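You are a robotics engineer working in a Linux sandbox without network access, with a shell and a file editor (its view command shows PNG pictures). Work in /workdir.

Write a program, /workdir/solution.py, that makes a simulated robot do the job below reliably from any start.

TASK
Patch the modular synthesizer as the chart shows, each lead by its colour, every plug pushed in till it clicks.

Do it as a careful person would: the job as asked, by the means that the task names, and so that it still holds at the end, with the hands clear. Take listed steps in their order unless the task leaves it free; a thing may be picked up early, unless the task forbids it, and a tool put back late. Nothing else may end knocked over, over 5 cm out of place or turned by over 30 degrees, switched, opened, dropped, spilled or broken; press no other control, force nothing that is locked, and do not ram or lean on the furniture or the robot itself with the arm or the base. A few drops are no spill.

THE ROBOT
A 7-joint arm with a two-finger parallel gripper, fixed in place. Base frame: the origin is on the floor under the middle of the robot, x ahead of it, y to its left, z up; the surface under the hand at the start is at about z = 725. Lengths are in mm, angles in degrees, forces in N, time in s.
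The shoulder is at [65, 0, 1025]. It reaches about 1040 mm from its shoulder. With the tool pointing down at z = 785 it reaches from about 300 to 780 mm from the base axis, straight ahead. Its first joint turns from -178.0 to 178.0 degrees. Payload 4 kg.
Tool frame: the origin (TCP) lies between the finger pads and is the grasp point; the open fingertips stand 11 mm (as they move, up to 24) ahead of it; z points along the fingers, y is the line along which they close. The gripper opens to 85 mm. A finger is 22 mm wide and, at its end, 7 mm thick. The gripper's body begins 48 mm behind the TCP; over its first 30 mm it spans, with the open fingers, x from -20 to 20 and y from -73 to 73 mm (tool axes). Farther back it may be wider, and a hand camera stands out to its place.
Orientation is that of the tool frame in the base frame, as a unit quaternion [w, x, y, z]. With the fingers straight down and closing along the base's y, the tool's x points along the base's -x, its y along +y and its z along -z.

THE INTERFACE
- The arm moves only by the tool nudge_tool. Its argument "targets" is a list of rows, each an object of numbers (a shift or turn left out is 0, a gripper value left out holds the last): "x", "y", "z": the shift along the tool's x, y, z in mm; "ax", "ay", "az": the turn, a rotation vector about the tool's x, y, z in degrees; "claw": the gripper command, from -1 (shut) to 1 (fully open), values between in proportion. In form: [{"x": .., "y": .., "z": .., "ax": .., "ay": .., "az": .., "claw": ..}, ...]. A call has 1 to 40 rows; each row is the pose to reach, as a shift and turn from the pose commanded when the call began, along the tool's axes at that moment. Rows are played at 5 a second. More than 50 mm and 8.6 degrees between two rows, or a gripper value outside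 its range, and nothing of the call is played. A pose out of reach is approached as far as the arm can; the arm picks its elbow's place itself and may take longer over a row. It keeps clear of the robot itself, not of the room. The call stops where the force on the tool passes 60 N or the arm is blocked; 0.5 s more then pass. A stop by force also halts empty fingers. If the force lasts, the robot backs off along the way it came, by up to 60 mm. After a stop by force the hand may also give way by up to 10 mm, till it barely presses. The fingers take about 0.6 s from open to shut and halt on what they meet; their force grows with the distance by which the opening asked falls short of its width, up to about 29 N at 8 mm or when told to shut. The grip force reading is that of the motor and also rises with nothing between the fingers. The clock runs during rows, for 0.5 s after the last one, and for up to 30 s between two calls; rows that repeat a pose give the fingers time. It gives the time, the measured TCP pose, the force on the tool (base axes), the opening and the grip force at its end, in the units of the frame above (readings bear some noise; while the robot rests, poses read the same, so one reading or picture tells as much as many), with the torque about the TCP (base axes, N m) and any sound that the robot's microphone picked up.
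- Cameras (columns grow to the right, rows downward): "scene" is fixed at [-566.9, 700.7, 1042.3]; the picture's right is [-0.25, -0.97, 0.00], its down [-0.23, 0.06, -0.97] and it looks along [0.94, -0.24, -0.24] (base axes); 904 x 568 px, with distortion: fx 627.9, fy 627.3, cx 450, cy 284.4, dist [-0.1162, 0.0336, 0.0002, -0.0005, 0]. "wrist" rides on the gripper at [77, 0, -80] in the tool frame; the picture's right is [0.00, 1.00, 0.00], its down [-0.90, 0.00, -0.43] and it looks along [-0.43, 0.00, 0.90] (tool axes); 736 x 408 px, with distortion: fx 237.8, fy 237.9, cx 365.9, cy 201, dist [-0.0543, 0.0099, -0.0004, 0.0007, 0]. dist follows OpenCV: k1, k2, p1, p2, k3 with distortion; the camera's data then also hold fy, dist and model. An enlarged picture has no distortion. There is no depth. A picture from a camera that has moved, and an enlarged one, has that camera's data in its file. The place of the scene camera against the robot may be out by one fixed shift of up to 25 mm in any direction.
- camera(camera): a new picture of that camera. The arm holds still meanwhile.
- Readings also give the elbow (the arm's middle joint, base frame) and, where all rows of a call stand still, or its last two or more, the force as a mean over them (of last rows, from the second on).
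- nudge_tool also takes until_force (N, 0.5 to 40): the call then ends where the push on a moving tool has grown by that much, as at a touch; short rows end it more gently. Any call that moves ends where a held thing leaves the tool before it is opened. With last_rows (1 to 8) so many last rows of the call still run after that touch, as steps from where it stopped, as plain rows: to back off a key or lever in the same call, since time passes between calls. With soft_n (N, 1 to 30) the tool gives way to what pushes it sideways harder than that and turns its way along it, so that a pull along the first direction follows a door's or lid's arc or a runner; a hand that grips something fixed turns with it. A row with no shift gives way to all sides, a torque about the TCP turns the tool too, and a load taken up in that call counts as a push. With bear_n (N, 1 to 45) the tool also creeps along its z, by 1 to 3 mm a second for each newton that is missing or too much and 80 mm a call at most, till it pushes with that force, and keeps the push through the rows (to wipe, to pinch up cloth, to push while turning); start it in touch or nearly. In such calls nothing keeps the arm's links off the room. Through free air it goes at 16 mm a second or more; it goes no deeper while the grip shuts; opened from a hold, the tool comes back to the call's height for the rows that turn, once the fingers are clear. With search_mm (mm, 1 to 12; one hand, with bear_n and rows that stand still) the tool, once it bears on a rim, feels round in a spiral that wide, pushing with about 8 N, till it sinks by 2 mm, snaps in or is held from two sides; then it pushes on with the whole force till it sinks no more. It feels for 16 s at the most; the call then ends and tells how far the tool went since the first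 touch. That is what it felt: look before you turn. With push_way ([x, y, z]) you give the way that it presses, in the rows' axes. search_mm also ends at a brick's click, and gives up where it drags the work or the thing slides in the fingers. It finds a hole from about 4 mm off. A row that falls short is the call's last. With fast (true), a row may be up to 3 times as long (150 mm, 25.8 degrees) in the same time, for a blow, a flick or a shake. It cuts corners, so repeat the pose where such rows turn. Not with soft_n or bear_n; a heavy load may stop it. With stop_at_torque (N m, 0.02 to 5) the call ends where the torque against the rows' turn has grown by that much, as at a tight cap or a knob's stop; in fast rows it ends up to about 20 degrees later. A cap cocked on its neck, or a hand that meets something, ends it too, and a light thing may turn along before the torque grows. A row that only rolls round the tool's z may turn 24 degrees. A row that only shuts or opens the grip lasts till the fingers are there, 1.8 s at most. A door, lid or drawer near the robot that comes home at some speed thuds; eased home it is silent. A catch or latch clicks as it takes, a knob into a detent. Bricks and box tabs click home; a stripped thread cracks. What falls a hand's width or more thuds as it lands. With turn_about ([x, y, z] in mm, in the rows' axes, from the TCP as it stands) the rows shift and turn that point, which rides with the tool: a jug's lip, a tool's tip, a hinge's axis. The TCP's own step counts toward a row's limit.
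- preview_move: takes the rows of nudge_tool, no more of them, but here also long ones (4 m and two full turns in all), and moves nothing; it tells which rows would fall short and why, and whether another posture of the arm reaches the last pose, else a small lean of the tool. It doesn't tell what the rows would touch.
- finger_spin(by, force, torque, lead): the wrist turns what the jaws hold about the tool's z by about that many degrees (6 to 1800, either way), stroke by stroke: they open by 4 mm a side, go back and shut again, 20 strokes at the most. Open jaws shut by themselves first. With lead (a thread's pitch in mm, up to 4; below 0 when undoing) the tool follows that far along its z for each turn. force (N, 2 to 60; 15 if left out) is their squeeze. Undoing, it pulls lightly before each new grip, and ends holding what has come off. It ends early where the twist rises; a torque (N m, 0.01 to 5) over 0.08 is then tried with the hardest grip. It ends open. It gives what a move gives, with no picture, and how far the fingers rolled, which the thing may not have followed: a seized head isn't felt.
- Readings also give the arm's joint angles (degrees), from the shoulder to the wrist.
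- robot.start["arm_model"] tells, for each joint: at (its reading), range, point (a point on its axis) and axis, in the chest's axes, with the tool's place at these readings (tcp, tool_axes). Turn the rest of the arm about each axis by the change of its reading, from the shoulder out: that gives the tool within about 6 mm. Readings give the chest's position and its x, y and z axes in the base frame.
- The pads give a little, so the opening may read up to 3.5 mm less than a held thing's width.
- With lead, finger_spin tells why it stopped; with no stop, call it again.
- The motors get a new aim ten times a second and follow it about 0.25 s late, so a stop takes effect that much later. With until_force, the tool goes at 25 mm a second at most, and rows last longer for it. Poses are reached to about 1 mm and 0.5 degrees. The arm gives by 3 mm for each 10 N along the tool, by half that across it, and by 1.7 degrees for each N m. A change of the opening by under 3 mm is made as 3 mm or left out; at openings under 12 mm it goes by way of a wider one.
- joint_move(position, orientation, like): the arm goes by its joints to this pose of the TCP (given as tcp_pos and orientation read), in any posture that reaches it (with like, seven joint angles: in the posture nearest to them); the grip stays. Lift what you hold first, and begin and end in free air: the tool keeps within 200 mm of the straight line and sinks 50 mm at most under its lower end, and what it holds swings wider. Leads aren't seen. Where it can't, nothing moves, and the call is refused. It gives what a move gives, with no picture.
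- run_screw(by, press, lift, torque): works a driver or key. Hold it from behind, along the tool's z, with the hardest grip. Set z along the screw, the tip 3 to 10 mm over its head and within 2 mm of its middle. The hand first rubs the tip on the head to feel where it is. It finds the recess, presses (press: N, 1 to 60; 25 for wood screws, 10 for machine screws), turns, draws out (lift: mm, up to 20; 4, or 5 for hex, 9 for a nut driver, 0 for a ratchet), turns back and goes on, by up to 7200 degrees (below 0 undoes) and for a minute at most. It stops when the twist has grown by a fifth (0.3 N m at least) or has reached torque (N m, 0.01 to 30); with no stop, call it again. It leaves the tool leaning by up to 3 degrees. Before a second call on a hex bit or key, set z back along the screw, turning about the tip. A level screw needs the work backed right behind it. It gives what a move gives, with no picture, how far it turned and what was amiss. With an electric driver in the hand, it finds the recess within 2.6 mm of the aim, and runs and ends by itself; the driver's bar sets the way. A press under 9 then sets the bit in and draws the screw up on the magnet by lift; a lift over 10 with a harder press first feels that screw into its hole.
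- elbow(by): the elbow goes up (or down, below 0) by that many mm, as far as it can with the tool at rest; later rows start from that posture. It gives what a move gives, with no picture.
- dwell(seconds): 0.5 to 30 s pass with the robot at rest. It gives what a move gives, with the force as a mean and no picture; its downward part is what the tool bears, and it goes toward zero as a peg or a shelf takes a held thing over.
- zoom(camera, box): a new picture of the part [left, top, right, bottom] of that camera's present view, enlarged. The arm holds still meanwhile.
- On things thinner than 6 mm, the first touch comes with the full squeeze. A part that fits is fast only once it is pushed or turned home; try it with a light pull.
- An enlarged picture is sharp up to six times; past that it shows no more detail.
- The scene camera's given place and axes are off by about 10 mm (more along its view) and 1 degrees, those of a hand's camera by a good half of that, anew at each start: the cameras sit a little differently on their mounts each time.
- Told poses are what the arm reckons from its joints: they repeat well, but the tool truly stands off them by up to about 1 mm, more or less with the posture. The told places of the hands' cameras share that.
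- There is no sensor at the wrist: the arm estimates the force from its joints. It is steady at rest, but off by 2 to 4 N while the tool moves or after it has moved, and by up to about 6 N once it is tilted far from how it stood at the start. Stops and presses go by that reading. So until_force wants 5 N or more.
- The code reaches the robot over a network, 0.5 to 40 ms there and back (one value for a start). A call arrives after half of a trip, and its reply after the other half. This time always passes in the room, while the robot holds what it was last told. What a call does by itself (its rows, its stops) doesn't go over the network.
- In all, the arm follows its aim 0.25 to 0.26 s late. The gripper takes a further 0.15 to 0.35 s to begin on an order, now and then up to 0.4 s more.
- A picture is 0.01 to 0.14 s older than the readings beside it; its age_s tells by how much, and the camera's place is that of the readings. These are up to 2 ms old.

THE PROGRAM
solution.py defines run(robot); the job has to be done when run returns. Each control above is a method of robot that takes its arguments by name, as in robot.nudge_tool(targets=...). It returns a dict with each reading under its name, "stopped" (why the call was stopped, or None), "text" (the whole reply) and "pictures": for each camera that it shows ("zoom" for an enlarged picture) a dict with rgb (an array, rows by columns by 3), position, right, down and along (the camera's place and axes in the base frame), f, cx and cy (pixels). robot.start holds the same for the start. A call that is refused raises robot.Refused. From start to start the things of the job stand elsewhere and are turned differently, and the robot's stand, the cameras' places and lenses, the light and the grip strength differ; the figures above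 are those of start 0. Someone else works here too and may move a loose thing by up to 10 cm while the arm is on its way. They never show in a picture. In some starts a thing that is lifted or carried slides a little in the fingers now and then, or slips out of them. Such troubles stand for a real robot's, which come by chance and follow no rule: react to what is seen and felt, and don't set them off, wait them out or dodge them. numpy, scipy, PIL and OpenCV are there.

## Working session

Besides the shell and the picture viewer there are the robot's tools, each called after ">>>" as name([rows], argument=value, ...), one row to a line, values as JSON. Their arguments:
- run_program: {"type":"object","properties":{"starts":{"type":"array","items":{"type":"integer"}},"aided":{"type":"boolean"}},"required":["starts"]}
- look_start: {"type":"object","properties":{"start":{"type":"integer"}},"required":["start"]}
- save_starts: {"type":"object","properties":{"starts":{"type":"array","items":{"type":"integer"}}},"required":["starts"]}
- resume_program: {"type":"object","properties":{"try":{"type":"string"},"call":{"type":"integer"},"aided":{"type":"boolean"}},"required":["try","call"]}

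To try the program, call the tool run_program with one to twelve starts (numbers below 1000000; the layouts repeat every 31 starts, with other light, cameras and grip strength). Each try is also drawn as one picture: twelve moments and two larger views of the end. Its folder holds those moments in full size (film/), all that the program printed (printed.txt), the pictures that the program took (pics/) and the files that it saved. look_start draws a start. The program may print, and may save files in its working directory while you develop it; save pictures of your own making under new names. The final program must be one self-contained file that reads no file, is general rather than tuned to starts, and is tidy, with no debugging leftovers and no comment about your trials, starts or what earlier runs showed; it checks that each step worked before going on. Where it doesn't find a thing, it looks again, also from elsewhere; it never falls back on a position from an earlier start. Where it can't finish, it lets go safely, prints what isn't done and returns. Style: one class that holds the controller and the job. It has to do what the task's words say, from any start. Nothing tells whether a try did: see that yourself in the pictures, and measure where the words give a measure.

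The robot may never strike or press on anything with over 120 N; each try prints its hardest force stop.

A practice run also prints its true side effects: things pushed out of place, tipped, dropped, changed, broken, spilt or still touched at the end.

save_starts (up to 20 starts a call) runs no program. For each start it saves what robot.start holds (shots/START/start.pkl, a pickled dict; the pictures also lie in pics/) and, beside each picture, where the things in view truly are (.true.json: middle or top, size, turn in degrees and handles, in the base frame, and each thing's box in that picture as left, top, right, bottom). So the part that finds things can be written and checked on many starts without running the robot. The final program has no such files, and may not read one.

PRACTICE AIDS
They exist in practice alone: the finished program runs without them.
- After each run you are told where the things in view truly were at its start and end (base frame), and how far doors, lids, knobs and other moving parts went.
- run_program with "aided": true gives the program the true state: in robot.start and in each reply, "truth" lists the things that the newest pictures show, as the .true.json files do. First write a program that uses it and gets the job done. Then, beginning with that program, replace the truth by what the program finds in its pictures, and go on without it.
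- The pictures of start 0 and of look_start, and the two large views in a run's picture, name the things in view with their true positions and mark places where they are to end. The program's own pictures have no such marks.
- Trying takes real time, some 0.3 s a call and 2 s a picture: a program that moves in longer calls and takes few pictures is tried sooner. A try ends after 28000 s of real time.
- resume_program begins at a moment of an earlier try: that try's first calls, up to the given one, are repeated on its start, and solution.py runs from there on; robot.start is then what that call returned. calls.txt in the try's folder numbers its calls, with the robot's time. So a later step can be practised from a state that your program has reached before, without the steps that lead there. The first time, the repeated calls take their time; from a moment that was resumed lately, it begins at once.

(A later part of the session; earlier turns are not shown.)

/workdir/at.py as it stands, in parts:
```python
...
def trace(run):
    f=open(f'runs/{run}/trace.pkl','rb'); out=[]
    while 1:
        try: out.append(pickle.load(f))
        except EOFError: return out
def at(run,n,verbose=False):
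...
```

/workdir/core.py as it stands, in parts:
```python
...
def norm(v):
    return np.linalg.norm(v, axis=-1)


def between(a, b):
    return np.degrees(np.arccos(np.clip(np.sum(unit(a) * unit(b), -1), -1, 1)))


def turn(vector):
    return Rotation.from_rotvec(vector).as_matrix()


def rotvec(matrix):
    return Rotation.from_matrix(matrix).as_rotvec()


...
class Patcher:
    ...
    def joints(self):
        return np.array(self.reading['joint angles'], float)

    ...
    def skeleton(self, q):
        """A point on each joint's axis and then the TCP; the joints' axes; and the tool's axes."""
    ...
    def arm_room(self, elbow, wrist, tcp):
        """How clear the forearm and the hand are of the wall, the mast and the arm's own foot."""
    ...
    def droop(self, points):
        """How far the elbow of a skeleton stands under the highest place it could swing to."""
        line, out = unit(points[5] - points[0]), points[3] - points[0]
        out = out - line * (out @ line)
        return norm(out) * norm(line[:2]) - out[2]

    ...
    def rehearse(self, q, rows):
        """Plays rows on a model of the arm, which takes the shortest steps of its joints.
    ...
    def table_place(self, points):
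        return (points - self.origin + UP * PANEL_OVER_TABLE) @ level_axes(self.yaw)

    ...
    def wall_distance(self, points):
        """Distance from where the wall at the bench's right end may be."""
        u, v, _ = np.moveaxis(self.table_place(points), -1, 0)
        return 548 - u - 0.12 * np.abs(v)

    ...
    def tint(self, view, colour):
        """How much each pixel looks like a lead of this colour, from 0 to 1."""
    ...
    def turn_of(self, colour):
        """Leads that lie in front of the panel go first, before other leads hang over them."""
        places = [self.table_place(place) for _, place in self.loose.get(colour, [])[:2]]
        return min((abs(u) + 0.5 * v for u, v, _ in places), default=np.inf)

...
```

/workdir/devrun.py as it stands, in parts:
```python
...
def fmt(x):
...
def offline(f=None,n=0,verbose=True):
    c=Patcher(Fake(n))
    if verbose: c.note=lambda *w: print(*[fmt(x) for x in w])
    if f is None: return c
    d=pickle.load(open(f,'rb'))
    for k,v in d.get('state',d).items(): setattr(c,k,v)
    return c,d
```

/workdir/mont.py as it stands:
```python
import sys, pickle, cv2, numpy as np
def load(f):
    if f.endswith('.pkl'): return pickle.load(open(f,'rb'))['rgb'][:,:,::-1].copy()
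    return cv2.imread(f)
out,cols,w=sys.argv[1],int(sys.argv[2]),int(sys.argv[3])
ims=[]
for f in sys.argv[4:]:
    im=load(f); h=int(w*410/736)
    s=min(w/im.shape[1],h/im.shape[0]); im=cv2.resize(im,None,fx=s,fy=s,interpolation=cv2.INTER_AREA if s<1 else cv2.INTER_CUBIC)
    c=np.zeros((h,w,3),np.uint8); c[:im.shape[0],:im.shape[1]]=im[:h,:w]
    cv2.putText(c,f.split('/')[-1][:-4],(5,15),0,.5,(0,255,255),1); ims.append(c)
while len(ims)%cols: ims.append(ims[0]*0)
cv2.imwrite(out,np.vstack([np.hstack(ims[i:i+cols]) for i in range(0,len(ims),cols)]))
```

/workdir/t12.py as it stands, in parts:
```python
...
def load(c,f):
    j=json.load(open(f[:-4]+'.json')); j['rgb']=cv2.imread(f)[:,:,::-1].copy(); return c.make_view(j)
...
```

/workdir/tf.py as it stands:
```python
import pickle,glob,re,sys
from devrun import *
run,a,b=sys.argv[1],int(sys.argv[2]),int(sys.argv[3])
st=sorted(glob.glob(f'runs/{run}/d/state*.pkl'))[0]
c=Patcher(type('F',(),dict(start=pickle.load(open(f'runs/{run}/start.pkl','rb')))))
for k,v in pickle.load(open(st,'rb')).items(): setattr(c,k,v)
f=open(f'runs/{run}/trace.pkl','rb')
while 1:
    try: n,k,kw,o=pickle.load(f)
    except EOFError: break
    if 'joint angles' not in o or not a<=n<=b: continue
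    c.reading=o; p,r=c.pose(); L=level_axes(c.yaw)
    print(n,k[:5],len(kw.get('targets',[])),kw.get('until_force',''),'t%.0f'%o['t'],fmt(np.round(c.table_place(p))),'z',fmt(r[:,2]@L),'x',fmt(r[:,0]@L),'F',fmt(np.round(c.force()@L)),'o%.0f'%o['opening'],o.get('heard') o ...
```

View /workdir/m.jpg

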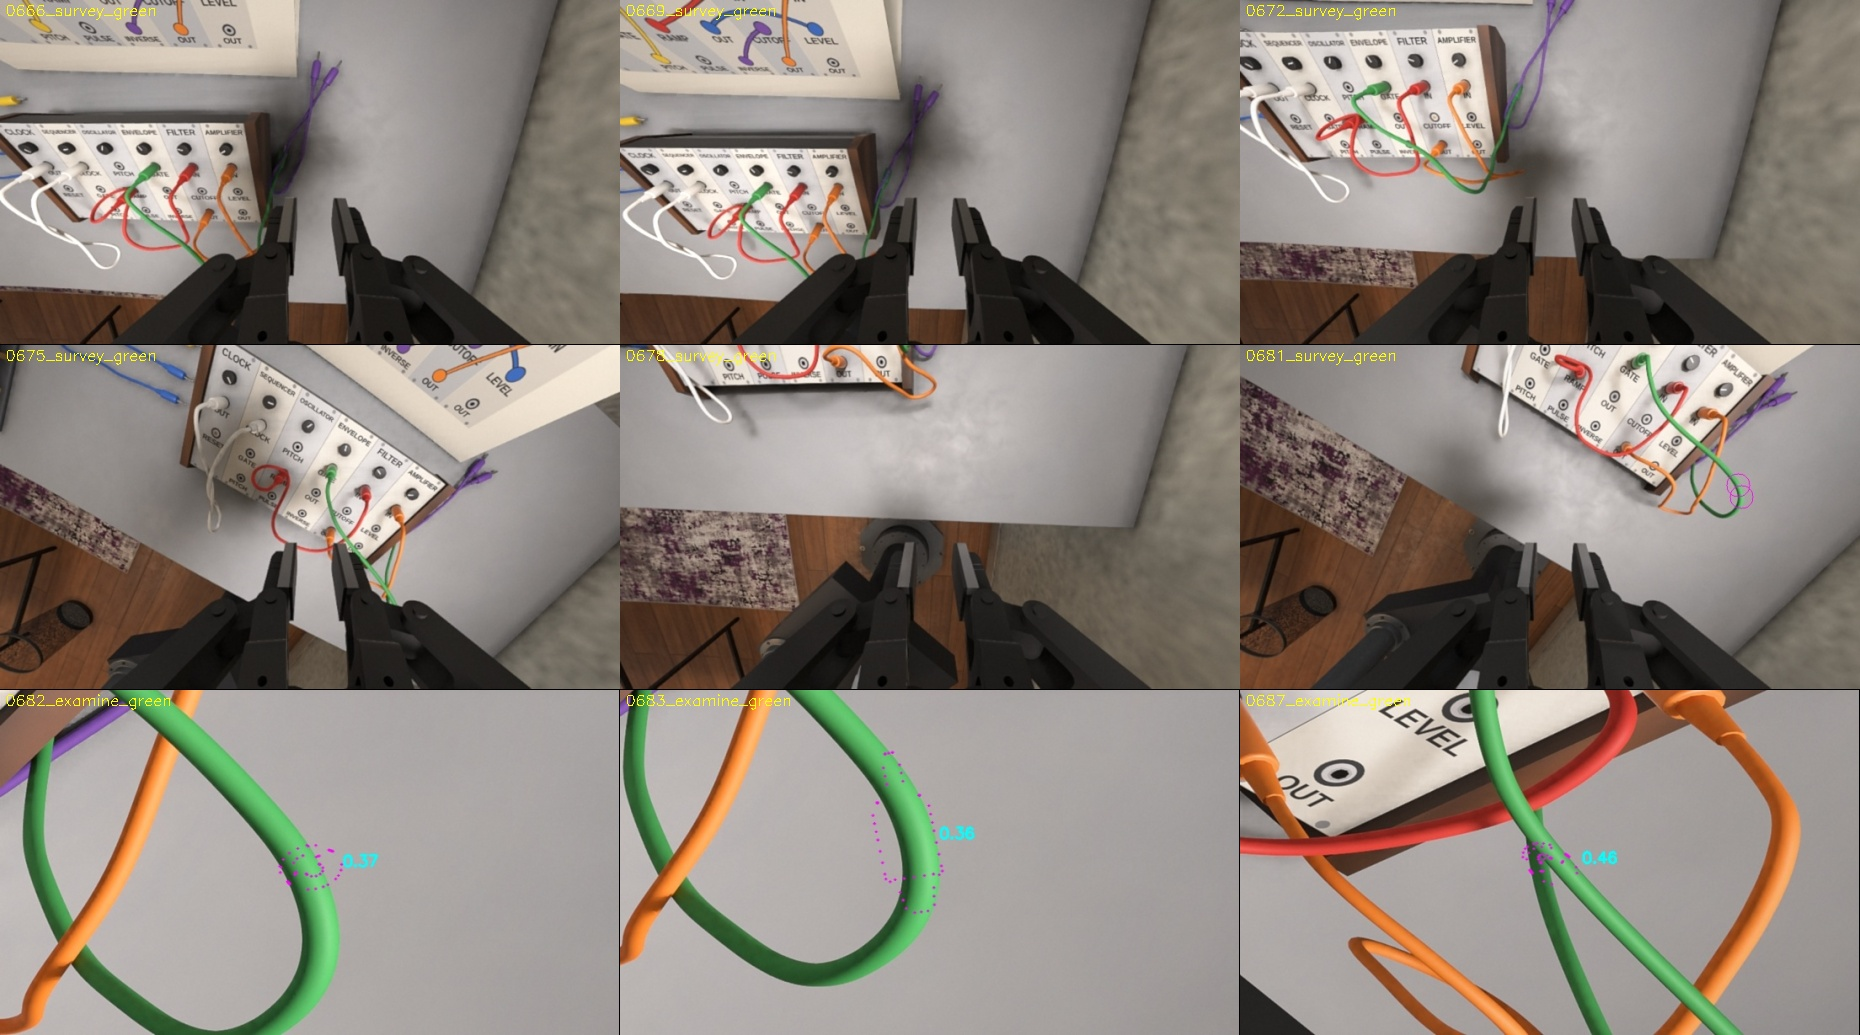

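```bash
cd /workdir; cat > t21.py <<'E'
from devrun import *
out=[]
for f,box in (('0666',(290,140,400,260)),('0669',(280,160,390,280)),('0672',(270,70,380,190))):
    c,d=offline(f'runs/019_start41/d/{f}_survey_green.pkl',10); v=d['view']; t=c.tint(v,'green')
    x0,y0,x1,y1=box
    a=np.clip(v['rgb'][y0:y1,x0:x1,::-1]*2.,0,255).astype(np.uint8); b=np.uint8(np.dstack([t[y0:y1,x0:x1]*255]*3))
    out.append(cv2.resize(np.vstack([a,b]),None,fx=4,fy=4,interpolation=cv2.INTER_NEAREST))
    h=v['hsv'][y0:y1,x0:x1]; m=(np.abs(h[...,0]-130)<35)&(h[...,1]>.17); print(np.percentile(h[m],[10,50,90],axis=0).round(3), c.table_place(v['eye']))
cv2.imwrite('m.jpg',np.hstack(out))
E
python t21.py
```

```text
[[1.03732e+02 2.36000e-01 1.07000e-01]
 [1.20442e+02 3.91000e-01 1.70000e-01]
 [1.36428e+02 4.57000e-01 2.57000e-01]] [218.98527109  98.07213365 312.53739459]
[[108.292   0.241   0.206]
 [128.722   0.382   0.302]
 [145.13    0.427   0.353]] [244.02923057 128.51037626 325.52181771]
[[110.166   0.25    0.299]
 [128.222   0.42    0.415]
 [141.669   0.468   0.473]] [224.43480178  -1.91988454 325.82791279]
```

View /workdir/m.jpg

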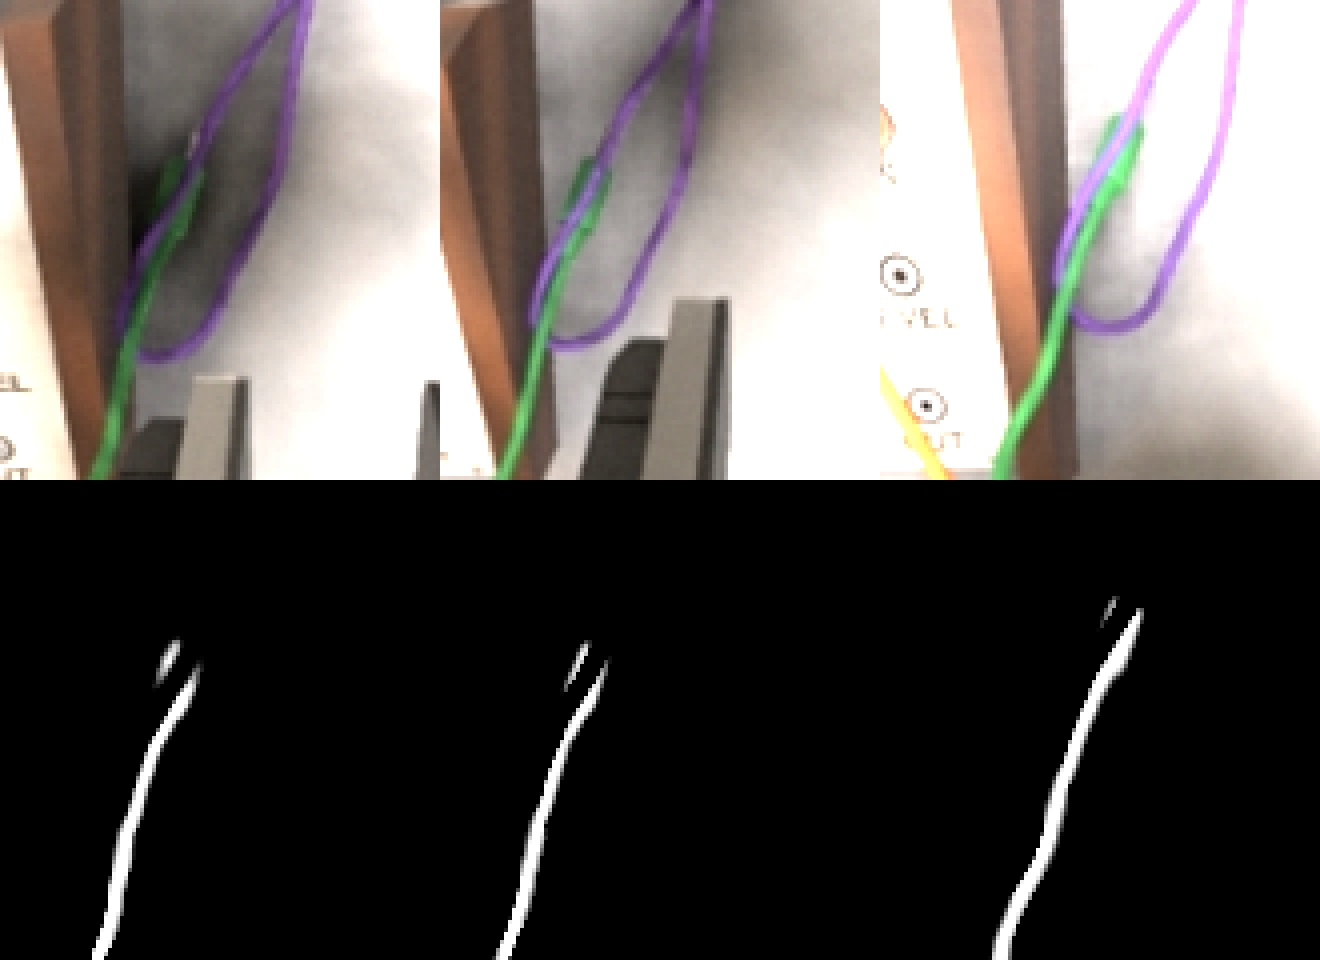

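```bash
cd /workdir; cat > t22.py <<'E'
from at import *
import core
def why(self,q,rows):
        points, axes, tool = self.skeleton(q); q0=q
        least = min(self.arm_room(*points[3::2]) - 5, 0)
        limits = np.minimum(self.joint_range[:, 0] + 2, q - 1), np.maximum(self.joint_range[:, 1] - 2, q + 1)
        limits[0][1] = min(-25, q[1] - 1)
        for k, (p, r) in enumerate(rows):
            raising = self.droop(points) > 50
            for step in range(30):
                jacobian = np.vstack([np.cross(axes, points[7] - points[:7]).T, 300 * axes.T])
                error = np.r_[p - points[7], 300 * rotvec(r @ tool.T)]
                change = jacobian.T @ np.linalg.solve(jacobian @ jacobian.T + 25 * np.eye(6), error)
                if raising and step > 1 and self.droop(points) > 14:
                    free = np.linalg.svd(jacobian)[2][-1]
                    change += 0.12 * free * np.sign(free[1] * np.cross(axes[1], points[3] - points[0])[2])
                elif norm(error) < 3 or step > 3 + 26 * raising:
                    break
                q = q + np.degrees(change) * min(1, 0.3 / np.abs(change).max())
                points, axes, tool = self.skeleton(q)
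            if norm(error) > 8 or np.any(q < limits[0]) or np.any(q > limits[1]) or self.arm_room(*points[3::2]) < least:
                return 'row %d/%d err %.0f room %.0f/%.0f q0 %s q %s'%(k,len(rows),norm(error),self.arm_room(*points[3::2]),least,fmt(q0),fmt(q))
        return 'ok'
for run in sorted(glob.glob('runs/019_*')):
    run=run[5:]; L=open(f'runs/{run}/log.txt').read().splitlines()
    for i,l in enumerate(L):
        if 'rehearsal failed' in l and 'skimmed' in L[i+1]:
            print(run[-2:],'|'.join(x[:110] for x in L[i-3:i+2] if 'laid' not in x and 'table' not in x))
print(at('019_start31',100).joint_range.T)
E
python t22.py | cut -c1-330
```

```text
31 896 skimmed 30 [-0.28 -0.17 0.03] [-0.10 0.40 1.40]|897 straddling [0.46] [0.82] [1.6 -3.8 7.3] 10.84|898 elbow [152 72 38 112 29 38 -149] [137 66 17 112 52 52 -171] 2.20 0.77|898    rehearsal failed 3 0|898 skimmed 30 [-4.6 -7.7 0.5] [1.10 -0.60 0.00]
31 925 REGRIP (None [-128.1 -100.7 6.0] [0.89 0.45 0.00])|928 skimmed 30 [-0.07 -0.07 -0.37] [-0.20 -0.10 1.00]|929 straddling [0.25] [0.56] [7.8 -8.6 8.8] 30.65|929    rehearsal failed 7 0|929 skimmed 30 [-14.7 -6.5 -4.2] [-0.20 -0.10 1.00]
32 627 REGRIP (None [320.2 100.4 6.0] [-0.00 1.00 0.00])|628    rehearsal failed 12 0|628 skimmed 30 [-0.5 17.9 3.6] [0.6 1.9 -0.3]
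33 233 REGRIP (None [-320.3 -75.3 6.0] [-0.96 -0.29 0.00])|237 elbow [-7 58 -46 120 35 10 49] [21 46 -5 122 -77 29 154] 5.00 1.33|237    rehearsal failed 4 0|237 skimmed 40 [-6.3 -2.2 3.3] [-1.3 0.3 -1.6]
33 265 skimmed 35 [-0.06 0.06 0.58] [-0.9 -0.4 -2.4]|266 straddling [0.31] [0.74] [-4.3 0.1 -7.4] 16.61|267 elbow [-16 73 -43 101 -15 38 124] [2 63 -14 102 -52 53 155] 2.70 0.47|267    rehearsal failed 5 0|267 skimmed 40 [-8.1 1.7 -1.7] [-2.2 -1.7 -1.7]
33 625 REGRIP (None [224.2 50.4 6.0] [-0.50 0.86 0.00])|629 elbow [-83 59 -44 117 2 10 85] [-62 49 -12 118 -72 28 152] 3.50 1.31|629    rehearsal failed 5 0|629 skimmed 30 [-3.9 6.2 5.9] [-2.4 -0.8 0.4]
33 659 elbow [-96 59 -44 123 -4 12 100] [-77 49 -16 124 -67 28 160] 3.10 2.19|661 skimmed 30 [1.11 -0.02 0.13] [-3.9 -0.9 0.5]|662 straddling [0.29] [0.76] [4.2 6.1 3.7] 28.92|662    rehearsal failed 6 0|662 skimmed 35 [5.8 -3.6 -0.7] [-3.9 -0.9 0.5]
33 834 REGRIP (None [224.3 -49.2 6.0] [-0.53 0.85 0.00])|838 elbow [-100 60 -46 125 12 12 88] [-77 48 -12 126 -68 30 165] 3.70 0.65|838    rehearsal failed 5 0|838 skimmed 30 [-3.9 6.4 5.2] [-2.0 -1.6 -1.1]
39 263    move ended stopped in row 10: the force on the tool changed by as much as was asked; the commanded po 0|264 REGRIP (None [192.2 -74.4 6.0] [-0.83 -0.56 0.00])|265    rehearsal failed 12 0|265 skimmed 30 [-15.1 -10.3 14.1] [-0.30 -1.10 1.00]
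39 818 REGRIP (None [192.2 -125.5 6.0] [0.94 0.33 0.00])|822 elbow [113 59 41 135 22 14 -136] [101 53 23 135 59 25 -174] 2.10 1.22|822    rehearsal failed 4 0|822 skimmed 30 [4.3 2.0 4.7] [-0.1 0.5 -1.9]
40 91 REGRIP (None [160.1 -99.4 6.0] [-0.98 -0.21 0.00])|94 skimmed 30 [0.91 1.15 0.94] [0.6 -1.6 3.0]|95 straddling [0.28] [0.70] [2.5 -4.4 3.0] 31.30|95    rehearsal failed 7 0|95 skimmed 45 [5.5 1.6 -4.3] [0.6 -1.6 3.0]
40 427 REGRIP (None [-223.7 -150.6 6.0] [-0.98 -0.20 0.00])|431 elbow [23 56 -45 128 20 11 77] [48 44 -9 129 -69 28 163] 3.90 1.01|431    rehearsal failed 5 0|431 skimmed 35 [-7.7 -2.0 4.1] [0.20 -1.50 0.80]
40 795 REGRIP (None [-63.5 -150.4 6.0] [-1.00 0.06 0.00])|799 elbow [-7 55 -43 131 13 16 98] [23 44 -0 132 -63 34 173] 3.60 1.20|799    rehearsal failed 6 0|799 skimmed 30 [-8.6 1.0 5.9] [1.10 -1.40 0.70]
41 55 REGRIP (None [159.6 -99.9 6.0] [-1.00 0.02 0.00])|58 skimmed 35 [-0.14 0.30 -0.31] [-0.1 -2.4 -1.6]|59 straddling [0.37] [0.76] [2.0 2.7 3.9] 19.01|59    rehearsal failed 5 0|59 skimmed 35 [5.2 3.2 -0.0] [-0.1 -2.4 -1.6]
41 83 REGRIP (None [128.7 -125.0 6.0] [-1.00 0.02 0.00])|84    rehearsal failed 11 0|84 skimmed 30 [-17.9 0.5 3.5] [-0.2 -2.0 1.1]
41 108 REGRIP (None [223.9 -0.6 6.0] [-0.48 0.88 0.00])|109    rehearsal failed 8 0|109 skimmed 35 [-5.3 10.5 3.3] [-1.0 -2.1 -0.2]
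42 106 skimmed 30 [0.26 -0.21 -1.26] [0.00 -1.10 1.40]|107 straddling [0.22] [0.67] [2.1 -4.1 5.2] 29.89|108 elbow [76 69 33 118 66 31 -170] [71 66 25 118 72 38 -174] 1.60 0.64|108    rehearsal failed 6 0|108 skimmed 35 [-7.4 0.4 0.0] [-0.40 -1.30 0.10]
42 552 skimmed 30 [-0.00 -0.31 0.16] [2.0 0.9 -1.1]|553 straddling [0.37] [0.66] [-0.4 2.5 1.4] 24.10|554 elbow [-50 72 -37 109 -45 31 149] [-30 64 -7 110 -73 55 170] 2.30 0.87|554    rehearsal failed 5 0|554 skimmed 30 [4.9 2.7 -0.7] [3.3 -0.9 -0.3]
44 97 straddling [0.18] [0.74] [2.8 4.0 2.1] 25.93|99 skimmed 35 [0.02 -0.19 -0.21] [4.0 0.6 -0.4]|100 straddling [0.49] [0.72] [3.2 2.6 3.8] 18.35|100    rehearsal failed 5 0|100 skimmed 35 [-4.2 3.6 -1.0] [4.0 0.6 -0.4]
44 525 REGRIP (None [223.9 -74.7 6.0] [-0.74 -0.68 0.00])|526    rehearsal failed 12 0|526 skimmed 30 [-12.4 -11.8 4.5] [0.3 -1.8 1.5]
[[-175. -126. -175.    2. -175. -117. -175.]
 [ 175.  126.  175.  145.  175.  117.  175.]]
```

```bash
cd /workdir; grep -hE 'move ended' runs/019_*/log.txt | grep -v 'as much as' | cut -c1-200; python tf.py 019_start31 778 798 | cut -c1-170;  python tf.py 019_start41 1066 1086 | cut -c1-170
```

```text
786    move ended stopped in row 3: the held thing left the tool; the commanded pose is now the measured one 0.00 [0.00 -0.90 0.90] [104 68 -25 90 -101 -86 20]
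750    move ended stopped in row 19: the arm was blocked (arm near the robot's body); the commanded pose is  0.00 [1.00 -1.10 1.50] [96 31 19 95 24 68 -88]
1070    move ended stopped in row 16: the arm was blocked (arm near the robot's body); the commanded pose is  0.00 [-0.8 -1.8 4.6] [100 33 9 110 58 54 25]
1072    move ended stopped in row 5: the arm was blocked (arm near the robot's body); the commanded pose is n 0.00 [1.1 -0.9 2.6] [99 31 4 110 58 58 25]
1074    move ended stopped in row 3: the arm was blocked (arm near the robot's body); the commanded pose is n 0.00 [-1.1 -0.4 2.1] [98 31 4 110 58 58 25]
539    move ended stopped in row 21: the arm was blocked (upper arm on something outside); the commanded pos 0.00 [2.9 -1.5 -0.1] [-71 56 -38 113 -37 31 134]
780 nudge 3 8 t1229 [-218.0 -62.0 56.0] z [0.48 0.72 -0.50] x [0.28 0.41 0.87] F [1.0 -3.0 2.0] o22  
781 nudge 9 12 t1231 [-211.0 -47.0 29.0] z [0.49 0.72 -0.50] x [0.28 0.41 0.87] F [-3.0 -9.0 10.0] o22  
783 nudge 1  t1232 [-209.0 -46.0 30.0] z [0.49 0.72 -0.49] x [0.28 0.41 0.87] F [-1.0 -5.0 14.0] o10  
784 nudge 6 8 t1234 [-210.0 -45.0 34.0] z [0.48 0.73 -0.49] x [0.28 0.40 0.87] F [-0.0 -3.0 5.0] o0  in row 2: the force on the tool changed by
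785 nudge 3 14 t1235 [-209.0 -45.0 34.0] z [0.49 0.72 -0.49] x [0.29 0.40 0.87] F [-0.0 -1.0 4.0] o0  in row 3: the force on the tool changed by
786 nudge 6 8 t1236 [-208.0 -46.0 45.0] z [0.49 0.71 -0.51] x [0.28 0.42 0.86] F [1.00 -1.00 1.00] o0  in row 3: the held thing left the tool; th
787 nudge 4 14 t1238 [-209.0 -45.0 34.0] z [0.49 0.72 -0.49] x [0.28 0.41 0.87] F [1.0 -1.0 4.0] o0  in row 4: the force on the tool changed by
790 nudge 1  t1239 [-209.0 -45.0 34.0] z [0.49 0.72 -0.49] x [0.28 0.41 0.87] F [1.0 -1.0 2.0] o22  
791 nudge 4 8 t1240 [-222.0 -64.0 54.0] z [0.49 0.72 -0.49] x [0.28 0.41 0.87] F [2.0 0.0 0.0] o22  
793 nudge 21 8 t1249 [-306.0 -187.0 174.0] z [0.49 0.72 -0.49] x [0.28 0.41 0.87] F [-1.00 -1.00 -1.00] o22  
794 nudge 12 8 t1254 [-318.0 -205.0 265.0] z [0.49 0.72 -0.49] x [0.28 0.41 0.87] F [0.00 -1.00 -1.00] o22  
797 nudge 9  t1257 [-96.0 -159.0 228.0] z [0.39 0.48 -0.78] x [-0.04 0.86 0.51] F [-1.00 1.00 0.00] o22  
1066 nudge 3  t1884 [11.0 -55.0 69.0] z [0.50 0.55 -0.67] x [-0.70 -0.19 -0.68] F [2.0 -0.0 -1.0] o12  
1067 nudge 1  t1885 [11.0 -56.0 70.0] z [0.50 0.55 -0.67] x [-0.70 -0.19 -0.68] F [2.0 -1.0 2.0] o22  
1068 nudge 4 8 t1887 [-2.0 -69.0 93.0] z [0.50 0.55 -0.67] x [-0.70 -0.19 -0.68] F [2.0 -0.0 2.0] o22  
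1070 nudge 21 8 t1894 [-61.0 -133.0 195.0] z [0.50 0.55 -0.67] x [-0.71 -0.19 -0.68] F [1.0 -2.0 5.0] o22  in row 16: the arm was blocked (arm near t
1071 nudge 3 14 t1896 [-54.0 -126.0 183.0] z [0.50 0.55 -0.67] x [-0.70 -0.19 -0.68] F [2.0 -1.0 3.0] o22  
1072 nudge 13 8 t1898 [-69.0 -144.0 210.0] z [0.50 0.55 -0.67] x [-0.70 -0.19 -0.68] F [1.0 0.0 3.0] o22  in row 5: the arm was blocked (arm near th
1073 nudge 3 14 t1899 [-62.0 -134.0 197.0] z [0.50 0.55 -0.67] x [-0.70 -0.19 -0.68] F [0.0 -1.0 2.0] o22  
1074 nudge 11 8 t1901 [-70.0 -144.0 211.0] z [0.50 0.55 -0.67] x [-0.70 -0.19 -0.68] F [-1.0 -1.0 2.0] o22  in row 3: the arm was blocked (arm near th
1075 nudge 3 14 t1902 [-62.0 -135.0 197.0] z [0.50 0.55 -0.67] x [-0.70 -0.19 -0.68] F [1.0 -2.0 2.0] o22  
1079 nudge 17 8 t1909 [-2.0 -68.0 93.0] z [0.50 0.55 -0.67] x [-0.70 -0.19 -0.68] F [-0.0 -1.0 3.0] o22  
1081 nudge 21 8 t1917 [87.0 -213.0 185.0] z [0.50 0.55 -0.67] x [-0.71 -0.19 -0.68] F [1.0 -1.0 2.0] o22  
1082 nudge 12 8 t1922 [99.0 -234.0 264.0] z [0.50 0.55 -0.67] x [-0.71 -0.19 -0.68] F [1.00 -0.00 1.00] o22  
1085 nudge 19  t1927 [1.0 -140.0 266.0] z [0.00 0.40 -0.92] x [0.00 0.92 0.40] F [0.00 -1.00 1.00] o22  
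```

```bash
cd /workdir; grep -l 'something outside' runs/*/log.txt; grep -h 'something outside' runs/*/log.txt | cut -c1-200; r=$(grep -l 'something outside' runs/019*/log.txt | head -1); grep -E '^5[34][0-9] ' $r | cut -c1-200; cat > t23.py <<E
from at import *
run='$r'.split('/')[1]
c=at(run,539); pts=c.skeleton(c.joints())[0]
print(run,fmt(c.table_place(pts[[0,3,5,7]])),c.wall_distance(pts[[3,5]]),c.reading['elbow'],fmt(pts[[3,5,7]]),c.reading['text'][:600],c.origin,np.degrees(c.yaw))
E
python t23.py; ls $(dirname $r); cat $(dirname $r)/printed.txt | tail -5
```

```text
runs/012_start0/log.txt
runs/015_start0/log.txt
runs/016_start1/log.txt
runs/019_start44/log.txt
253    move ended stopped in row 15: the arm was blocked (upper arm on something outside); the commanded pos 39.54 [1.7 0.6 2.7] [-20 61 -49 95 7 61 105]
681    move ended stopped in row 5: the arm was blocked (upper arm on something outside); the commanded pose 23.36 [1.2 0.5 1.7] [-13 69 -27 108 -23 53 162]
684    move ended stopped in row 4: the arm was blocked (upper arm on something outside); the commanded pose 93.38 [4.4 -1.6 1.5] [-14 67 -30 106 -19 57 158]
542    move ended stopped in row 10: the arm was blocked (upper arm on something outside); the commanded pos 15.68 [1.0 -1.5 -2.7] [-72 73 -56 105 20 38 95]
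539    move ended stopped in row 21: the arm was blocked (upper arm on something outside); the commanded pos 0.00 [2.9 -1.5 -0.1] [-71 56 -38 113 -37 31 134]
532 ===== purple ((3 2) (4 1)) 954.90
534 went [-18 -3 0 131 -6 42 24] [-51 -3 -31 130 -9 42 28] 959.80
537 in sight purple (0.65 0.62) ((0.86 True [226.9 42.6 5.9] [-0.78 0.62 0.00]) (0.77 True [224.6 -73.3 5.8] [-0.80 -0.60 0.00]))
537 costs (111.57 170.00) (0.00 0.00)
539    move ended stopped in row 21: the arm was blocked (upper arm on something outside); the commanded pos 0.00 [2.9 -1.5 -0.1] [-71 56 -38 113 -37 31 134]
539    to table 57.07 [224.3 74.6 26.0] [-0.68 0.73 0.00] False
540 elbow [-71 56 -38 113 -37 31 134] [-57 49 -17 114 -58 43 152] 3.50 0.55
542 plan 133.42 90 [-8 44 -0 105 -0 31 62] None
544 hover [0.62 0.87] 0.63 [227.7 42.8 6.2] [-0.78 0.62 0.00] [6 38 21 104 -20 41 80]
546 at grasp [0.65 -0.18 -0.19] [1.7 -1.2 1.4]
547 straddling [0.69] [0.69] [0.06 -0.03 -0.35] 1.54
548 shut 11.70 42.00
019_start44 [[146.9 -405.9 299.8] [478.3 -303.7 538.1] [449.8 -125.3 280.7] [267.5 22.7 78.9]] [33.29225959 83.21186527] [168.0, -327.0, 1267.0] [[175.2 -327.2 1263.1] [352.3 -291.7 1005.8] [493.0 -103.7 804.0]] t: 973.2
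tcp_pos: [490.3, -101.3, 810.8]
orientation: [-0.179, 0.805, 0.421, 0.376]
wrist_force: [2.9, -1.5, -0.1]
ft_torque: [0.25, 0.51, 0.44]
opening: 22.5
finger_force: 0.0
joint angles: [-70.6, 55.5, -38.3, 113.4, -37.1, 30.9, 133.9]
elbow: [168.0, -327.0, 1267.0]
joints allow a turn about the tool's z of: [340.0, -140.0]
the upper arm leant on something, up to 123 N
chest position: [-0.0, -0.2, 1024.8]
chest axes: [[1.0, 0.0, 0.0], [0.0, 1.0, 0.0], [0.0, 0.0, 1.0]]
hardest press of base, trunk or arm so far: 110 N
stops so far: 1
stopped in row 21: the arm was blocked (upper arm on somet [459.85043867 162.63398487 781.02970746] 2.248523979922751
calls.txt
d
film
film.png
log.txt
pics
printed.txt
solution.py
start.pkl
trace.pkl
All 14 plugs are in.
t 1314 real 2928 cpu 136 calls 732
```

```bash
cd /workdir; cat > t24.py <<'E'
from at import *
for run in sorted(glob.glob('runs/01[69]_*')):
    run=run[5:]
    T=trace(run); c=at(run,60); lo=[]
    for n,k,kw,o in T:
        if 'leant' in o['text'] : print(run,n,[l for l in o['text'].splitlines() if 'leant' in l or 'hardest' in l])
        if 'joint angles' in o and n>20:
            pts=c.skeleton(np.array(o['joint angles']))[0]
            lo.append((c.wall_distance(pts[3]),c.wall_distance(pts[5]),n))
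    lo=np.array(lo); k=np.argsort(lo[:,0])[:4]; j=lo[:,1].argmin()
    print(run,'elbow',fmt(np.round(lo[k,0])),lo[k,2],'wrist %.0f'%lo[j,1],lo[j,2],[l for l in T[-1][3]['text'].splitlines() if 'hardest' in l])
run='019_start44'; T={n:(k,kw,o) for n,k,kw,o in trace(run)}
c=at(run,537); p0,r0=c.aim
rows=[(p0+r0@[t['x'],t['y'],t['z']],r0@turn(np.radians([t['ax'],t['ay'],t['az']]))) for t in T[539][1]['targets']]
print(len(rows),len(T[538][1]['targets']),T[538][2]['text'][:300])
for k in range(2,len(rows)+1,2):
    re_=c.rehearse(c.joints(),rows[:k]); 
    if re_: pts=c.skeleton(re_[0])[0]; print(k,fmt(re_[0]),re_[1],'%.0f droop %.0f'%(c.wall_distance(pts[3]),c.droop(pts)))
    else: print(k,None)
E
python t24.py
```

```text
016_start1 542 ['the upper arm leant on something, up to 22 N']
016_start1 543 ['the upper arm leant on something, up to 22 N']
016_start1 544 ['the upper arm leant on something, up to 25 N']
016_start1 elbow [14.0 14.0 58.0 62.0] [543. 542. 558. 564.] wrist 77 813.0 []
016_start10 elbow [62.0 73.0 74.0 74.0] [ 41. 207. 204. 206.] wrist 72 462.0 []
016_start11 elbow [101.0 101.0 105.0 188.0] [689. 691. 692. 698.] wrist 69 407.0 []
016_start14 elbow [-7.0 35.0 35.0 36.0] [59. 62. 64. 65.] wrist 93 363.0 []
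016_start15 elbow [116.0 118.0 131.0 164.0] [844. 846. 847. 809.] wrist 77 689.0 []
016_start2 elbow [82.0 82.0 93.0 94.0] [ 129.  131. 1040. 1049.] wrist 61 537.0 ['stops so far: 15, the hardest at 81 N']
016_start21 elbow [93.0 93.0 93.0 136.0] [779. 781. 782. 506.] wrist 64 507.0 []
016_start3 265 ['the upper arm leant on something, up to 36 N', 'hardest press of base, trunk or arm so far: 35 N']
016_start3 266 ['the upper arm leant on something, up to 14 N', 'hardest press of base, trunk or arm so far: 35 N']
016_start3 267 ['the upper arm leant on something, up to 14 N', 'hardest press of base, trunk or arm so far: 35 N']
016_start3 elbow [23.0 23.0 71.0 71.0] [265. 266.  93.  95.] wrist 65 672.0 ['hardest press of base, trunk or arm so far: 35 N']
016_start4 elbow [7.0 7.0 7.0 66.0] [ 59.  58.  56. 563.] wrist 116 695.0 []
016_start5 elbow [92.0 92.0 108.0 149.0] [468. 470. 471.  50.] wrist 140 46.0 []
016_start6 elbow [127.0 199.0 202.0 203.0] [911. 405.  50.  51.] wrist 82 50.0 ['stops so far: 2, the hardest at 74 N']
016_start8 467 ['the upper arm leant on something, up to 32 N']
016_start8 469 ['the upper arm leant on something, up to 22 N']
016_start8 470 ['the upper arm leant on something, up to 39 N']
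016_start8 472 ['the upper arm leant on something, up to 13 N']
016_start8 elbow [26.0 26.0 26.0 108.0] [469. 467. 470. 261.] wrist 110 469.0 []
019_start31 elbow [99.0 99.0 114.0 123.0] [585. 583. 582. 579.] wrist 69 579.0 []
019_start32 elbow [87.0 87.0 88.0 88.0] [186. 185. 273. 271.] wrist 63 452.0 []
019_start33 elbow [73.0 90.0 90.0 100.0] [1084. 1099. 1100.  661.] wrist 65 430.0 []
019_start34 elbow [92.0 93.0 100.0 102.0] [242. 244. 245.  97.] wrist 85 248.0 []
019_start37 elbow [93.0 127.0 144.0 145.0] [651. 470. 643. 482.] wrist 77 45.0 []
019_start38 elbow [90.0 90.0 100.0 105.0] [294. 296. 297. 137.] wrist 75 230.0 []
019_start39 elbow [115.0 116.0 119.0 123.0] [322. 324. 325. 466.] wrist 96 327.0 []
019_start40 elbow [120.0 121.0 134.0 162.0] [195. 197. 198. 129.] wrist 67 615.0 []
019_start41 elbow [83.0 98.0 98.0 98.0] [1043. 1046. 1048.   61.] wrist 65 294.0 []
019_start42 elbow [150.0 162.0 163.0 163.0] [284. 354. 351. 353.] wrist 68 605.0 []
019_start43 elbow [111.0 113.0 119.0 119.0] [1061. 1124. 1064. 1066.] wrist 82 969.0 []
019_start44 539 ['the upper arm leant on something, up to 123 N', 'hardest press of base, trunk or arm so far: 110 N']
019_start44 elbow [33.0 87.0 87.0 90.0] [539. 182. 180. 441.] wrist 63 176.0 ['hardest press of base, trunk or arm so far: 110 N']
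21 21 every row is in reach
2 [-52 -10 -29 125 -12 54 31] 2 404 droop 2
4 [-52 -13 -37 128 -4 42 22] 4 420 droop 4
6 [-51 -14 -39 133 -1 29 23] 6 428 droop 6
8 [-38 -11 -24 138 -8 16 42] 8 398 droop 2
10 [4 -6 28 137 -56 18 108] 10 346 droop 1
12 [1 4 42 131 -67 42 131] 12 355 droop 0
14 [-8 17 44 121 -66 66 138] 14 346 droop 7
16 [-16 29 40 108 -64 85 138] 16 311 droop 16
18 [-19 38 37 113 -70 81 151] 18 287 droop 22
20 [-22 48 34 115 -77 78 162] 20 257 droop 26
```

```bash
cd /workdir; cat > t25.py <<'E'
from at import *
rows=[]
for run in sorted(glob.glob('runs/01[69]_*')):
    run=run[5:]; L=open(f'runs/{run}/log.txt').read().splitlines()
    for i,l in enumerate(L):
        w=l.split()
        if len(w)>1 and w[1]=='=====':
            st=pickle.load(open(f'runs/{run}/d/state{w[0]}.pkl','rb')); col=w[2]
            twin=[j for j in st['patch'][col] if j in st['plugged']]
        if len(w)>2 and w[1]=='REGRIP' and w[2]=='(None' and twin:
            m,way=[np.array([float(x) for x in g.split()]) for g in re.findall(r'\[([^\]]*)\]',l)]
            rad=(m-JACKS[twin[0]]*[1,.94,1])*[1,1,0]; res='?'
            for x in L[i+1:i+14]:
                x=x.split()
                if x[1] in('=====','REGRIP'): break
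                if x[1]=='straddling' and res=='?':
                    g=[np.array([float(y) for y in g.split()]) for g in re.findall(r'\[([^\]]*)\]',' '.join(x))]
                    res='lost' if g[1][0]<.5 else 'kept' if g[0][0]>.55 else 'yaw' if float(x[-1])>15 else 'shift'
            if res!='?': rows.append((norm(rad),between(rad,way),res))
for lo,hi in((0,150),(150,185),(185,215),(215,245),(245,400)):
    print(lo,hi,*['%3d-%3d: %-14s'%(a,b,''.join(sorted(r[2][0] for r in rows if lo<=r[0]<hi and a<=r[1]<b))) for a,b in((0,25),(25,50),(50,75),(75,100),(100,180))])
E
python t25.py
```

```text
0 150   0- 25:                 25- 50:                 50- 75: k               75-100: kky            100-180: kkkkklyyyyy   
150 185   0- 25:                 25- 50:                 50- 75: kkyy            75-100: kkklssyyyy     100-180: kkllssyyyyyyyy
185 215   0- 25: ls              25- 50: kkkkkllllsyy    50- 75: kkkkkkkyyyy     75-100: kkkkllllyy     100-180: y             
215 245   0- 25: kkkklllyyy      25- 50: kkkkkkklllsssyyy  50- 75: kkssyyy         75-100: y              100-180: y             
245 400   0- 25: kkkkllllllllllsssyyy  25- 50: kkkkkklllllllsy  50- 75: kk              75-100:                100-180:               
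```

```bash
cd /workdir; cat > t26.py <<'E'
from at import *
for run in ('019_start40','019_start41','019_start43','019_start31'):
    c=at(run,40)
    print(run,' | '.join('%s %.0f %s'%(k[:3],c.turn_of(k),' '.join('%.0f,%.0f'%tuple(c.table_place(p)[:2]) for l,p in c.loose[k][:2])) for k in sorted(c.patch,key=c.turn_of)))
E
python t26.py; python mont.py m.jpg 2 900 $(ls runs/019_start40/d/*survey*.jpg | sed -n '1p;4p') runs/019_start40/d/0283_scene.jpg runs/019_start40/d/0926_scene.jpg
```

```text
019_start40 red 55 -112,-113 | ora 117 250,-114 145,-56 | whi 206 -230,-49 -226,-2 | pur 248 227,88 223,50 | blu 265 -244,43 -248,81 | yel 307 -232,214 -220,175 | gre inf 
019_start41 ora 41 149,-58 130,-178 | red 73 -153,-149 -165,-184 | whi 194 -236,-85 -239,-46 | gre 228 259,-41 265,-76 | blu 240 -241,35 -242,-3 | pur 286 256,59 269,81 | yel 289 -246,123 -245,87
019_start43 ora 37 96,-118 148,-54 | red 45 -132,-175 -149,-142 | yel 141 -217,151 -91,100 | whi 174 -224,-64 -225,-102 | gre 218 246,-56 255,-19 | blu 256 -277,23 -261,-11 | pur 282 242,134 234,97
019_start31 gre 39 93,-107 | ora 156 206,-100 211,-62 | red 165 -251,-111 -238,-147 | whi 199 -240,-23 -229,-59 | pur 245 226,105 210,71 | blu 257 -233,70 -241,33 | yel 315 -242,146
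```

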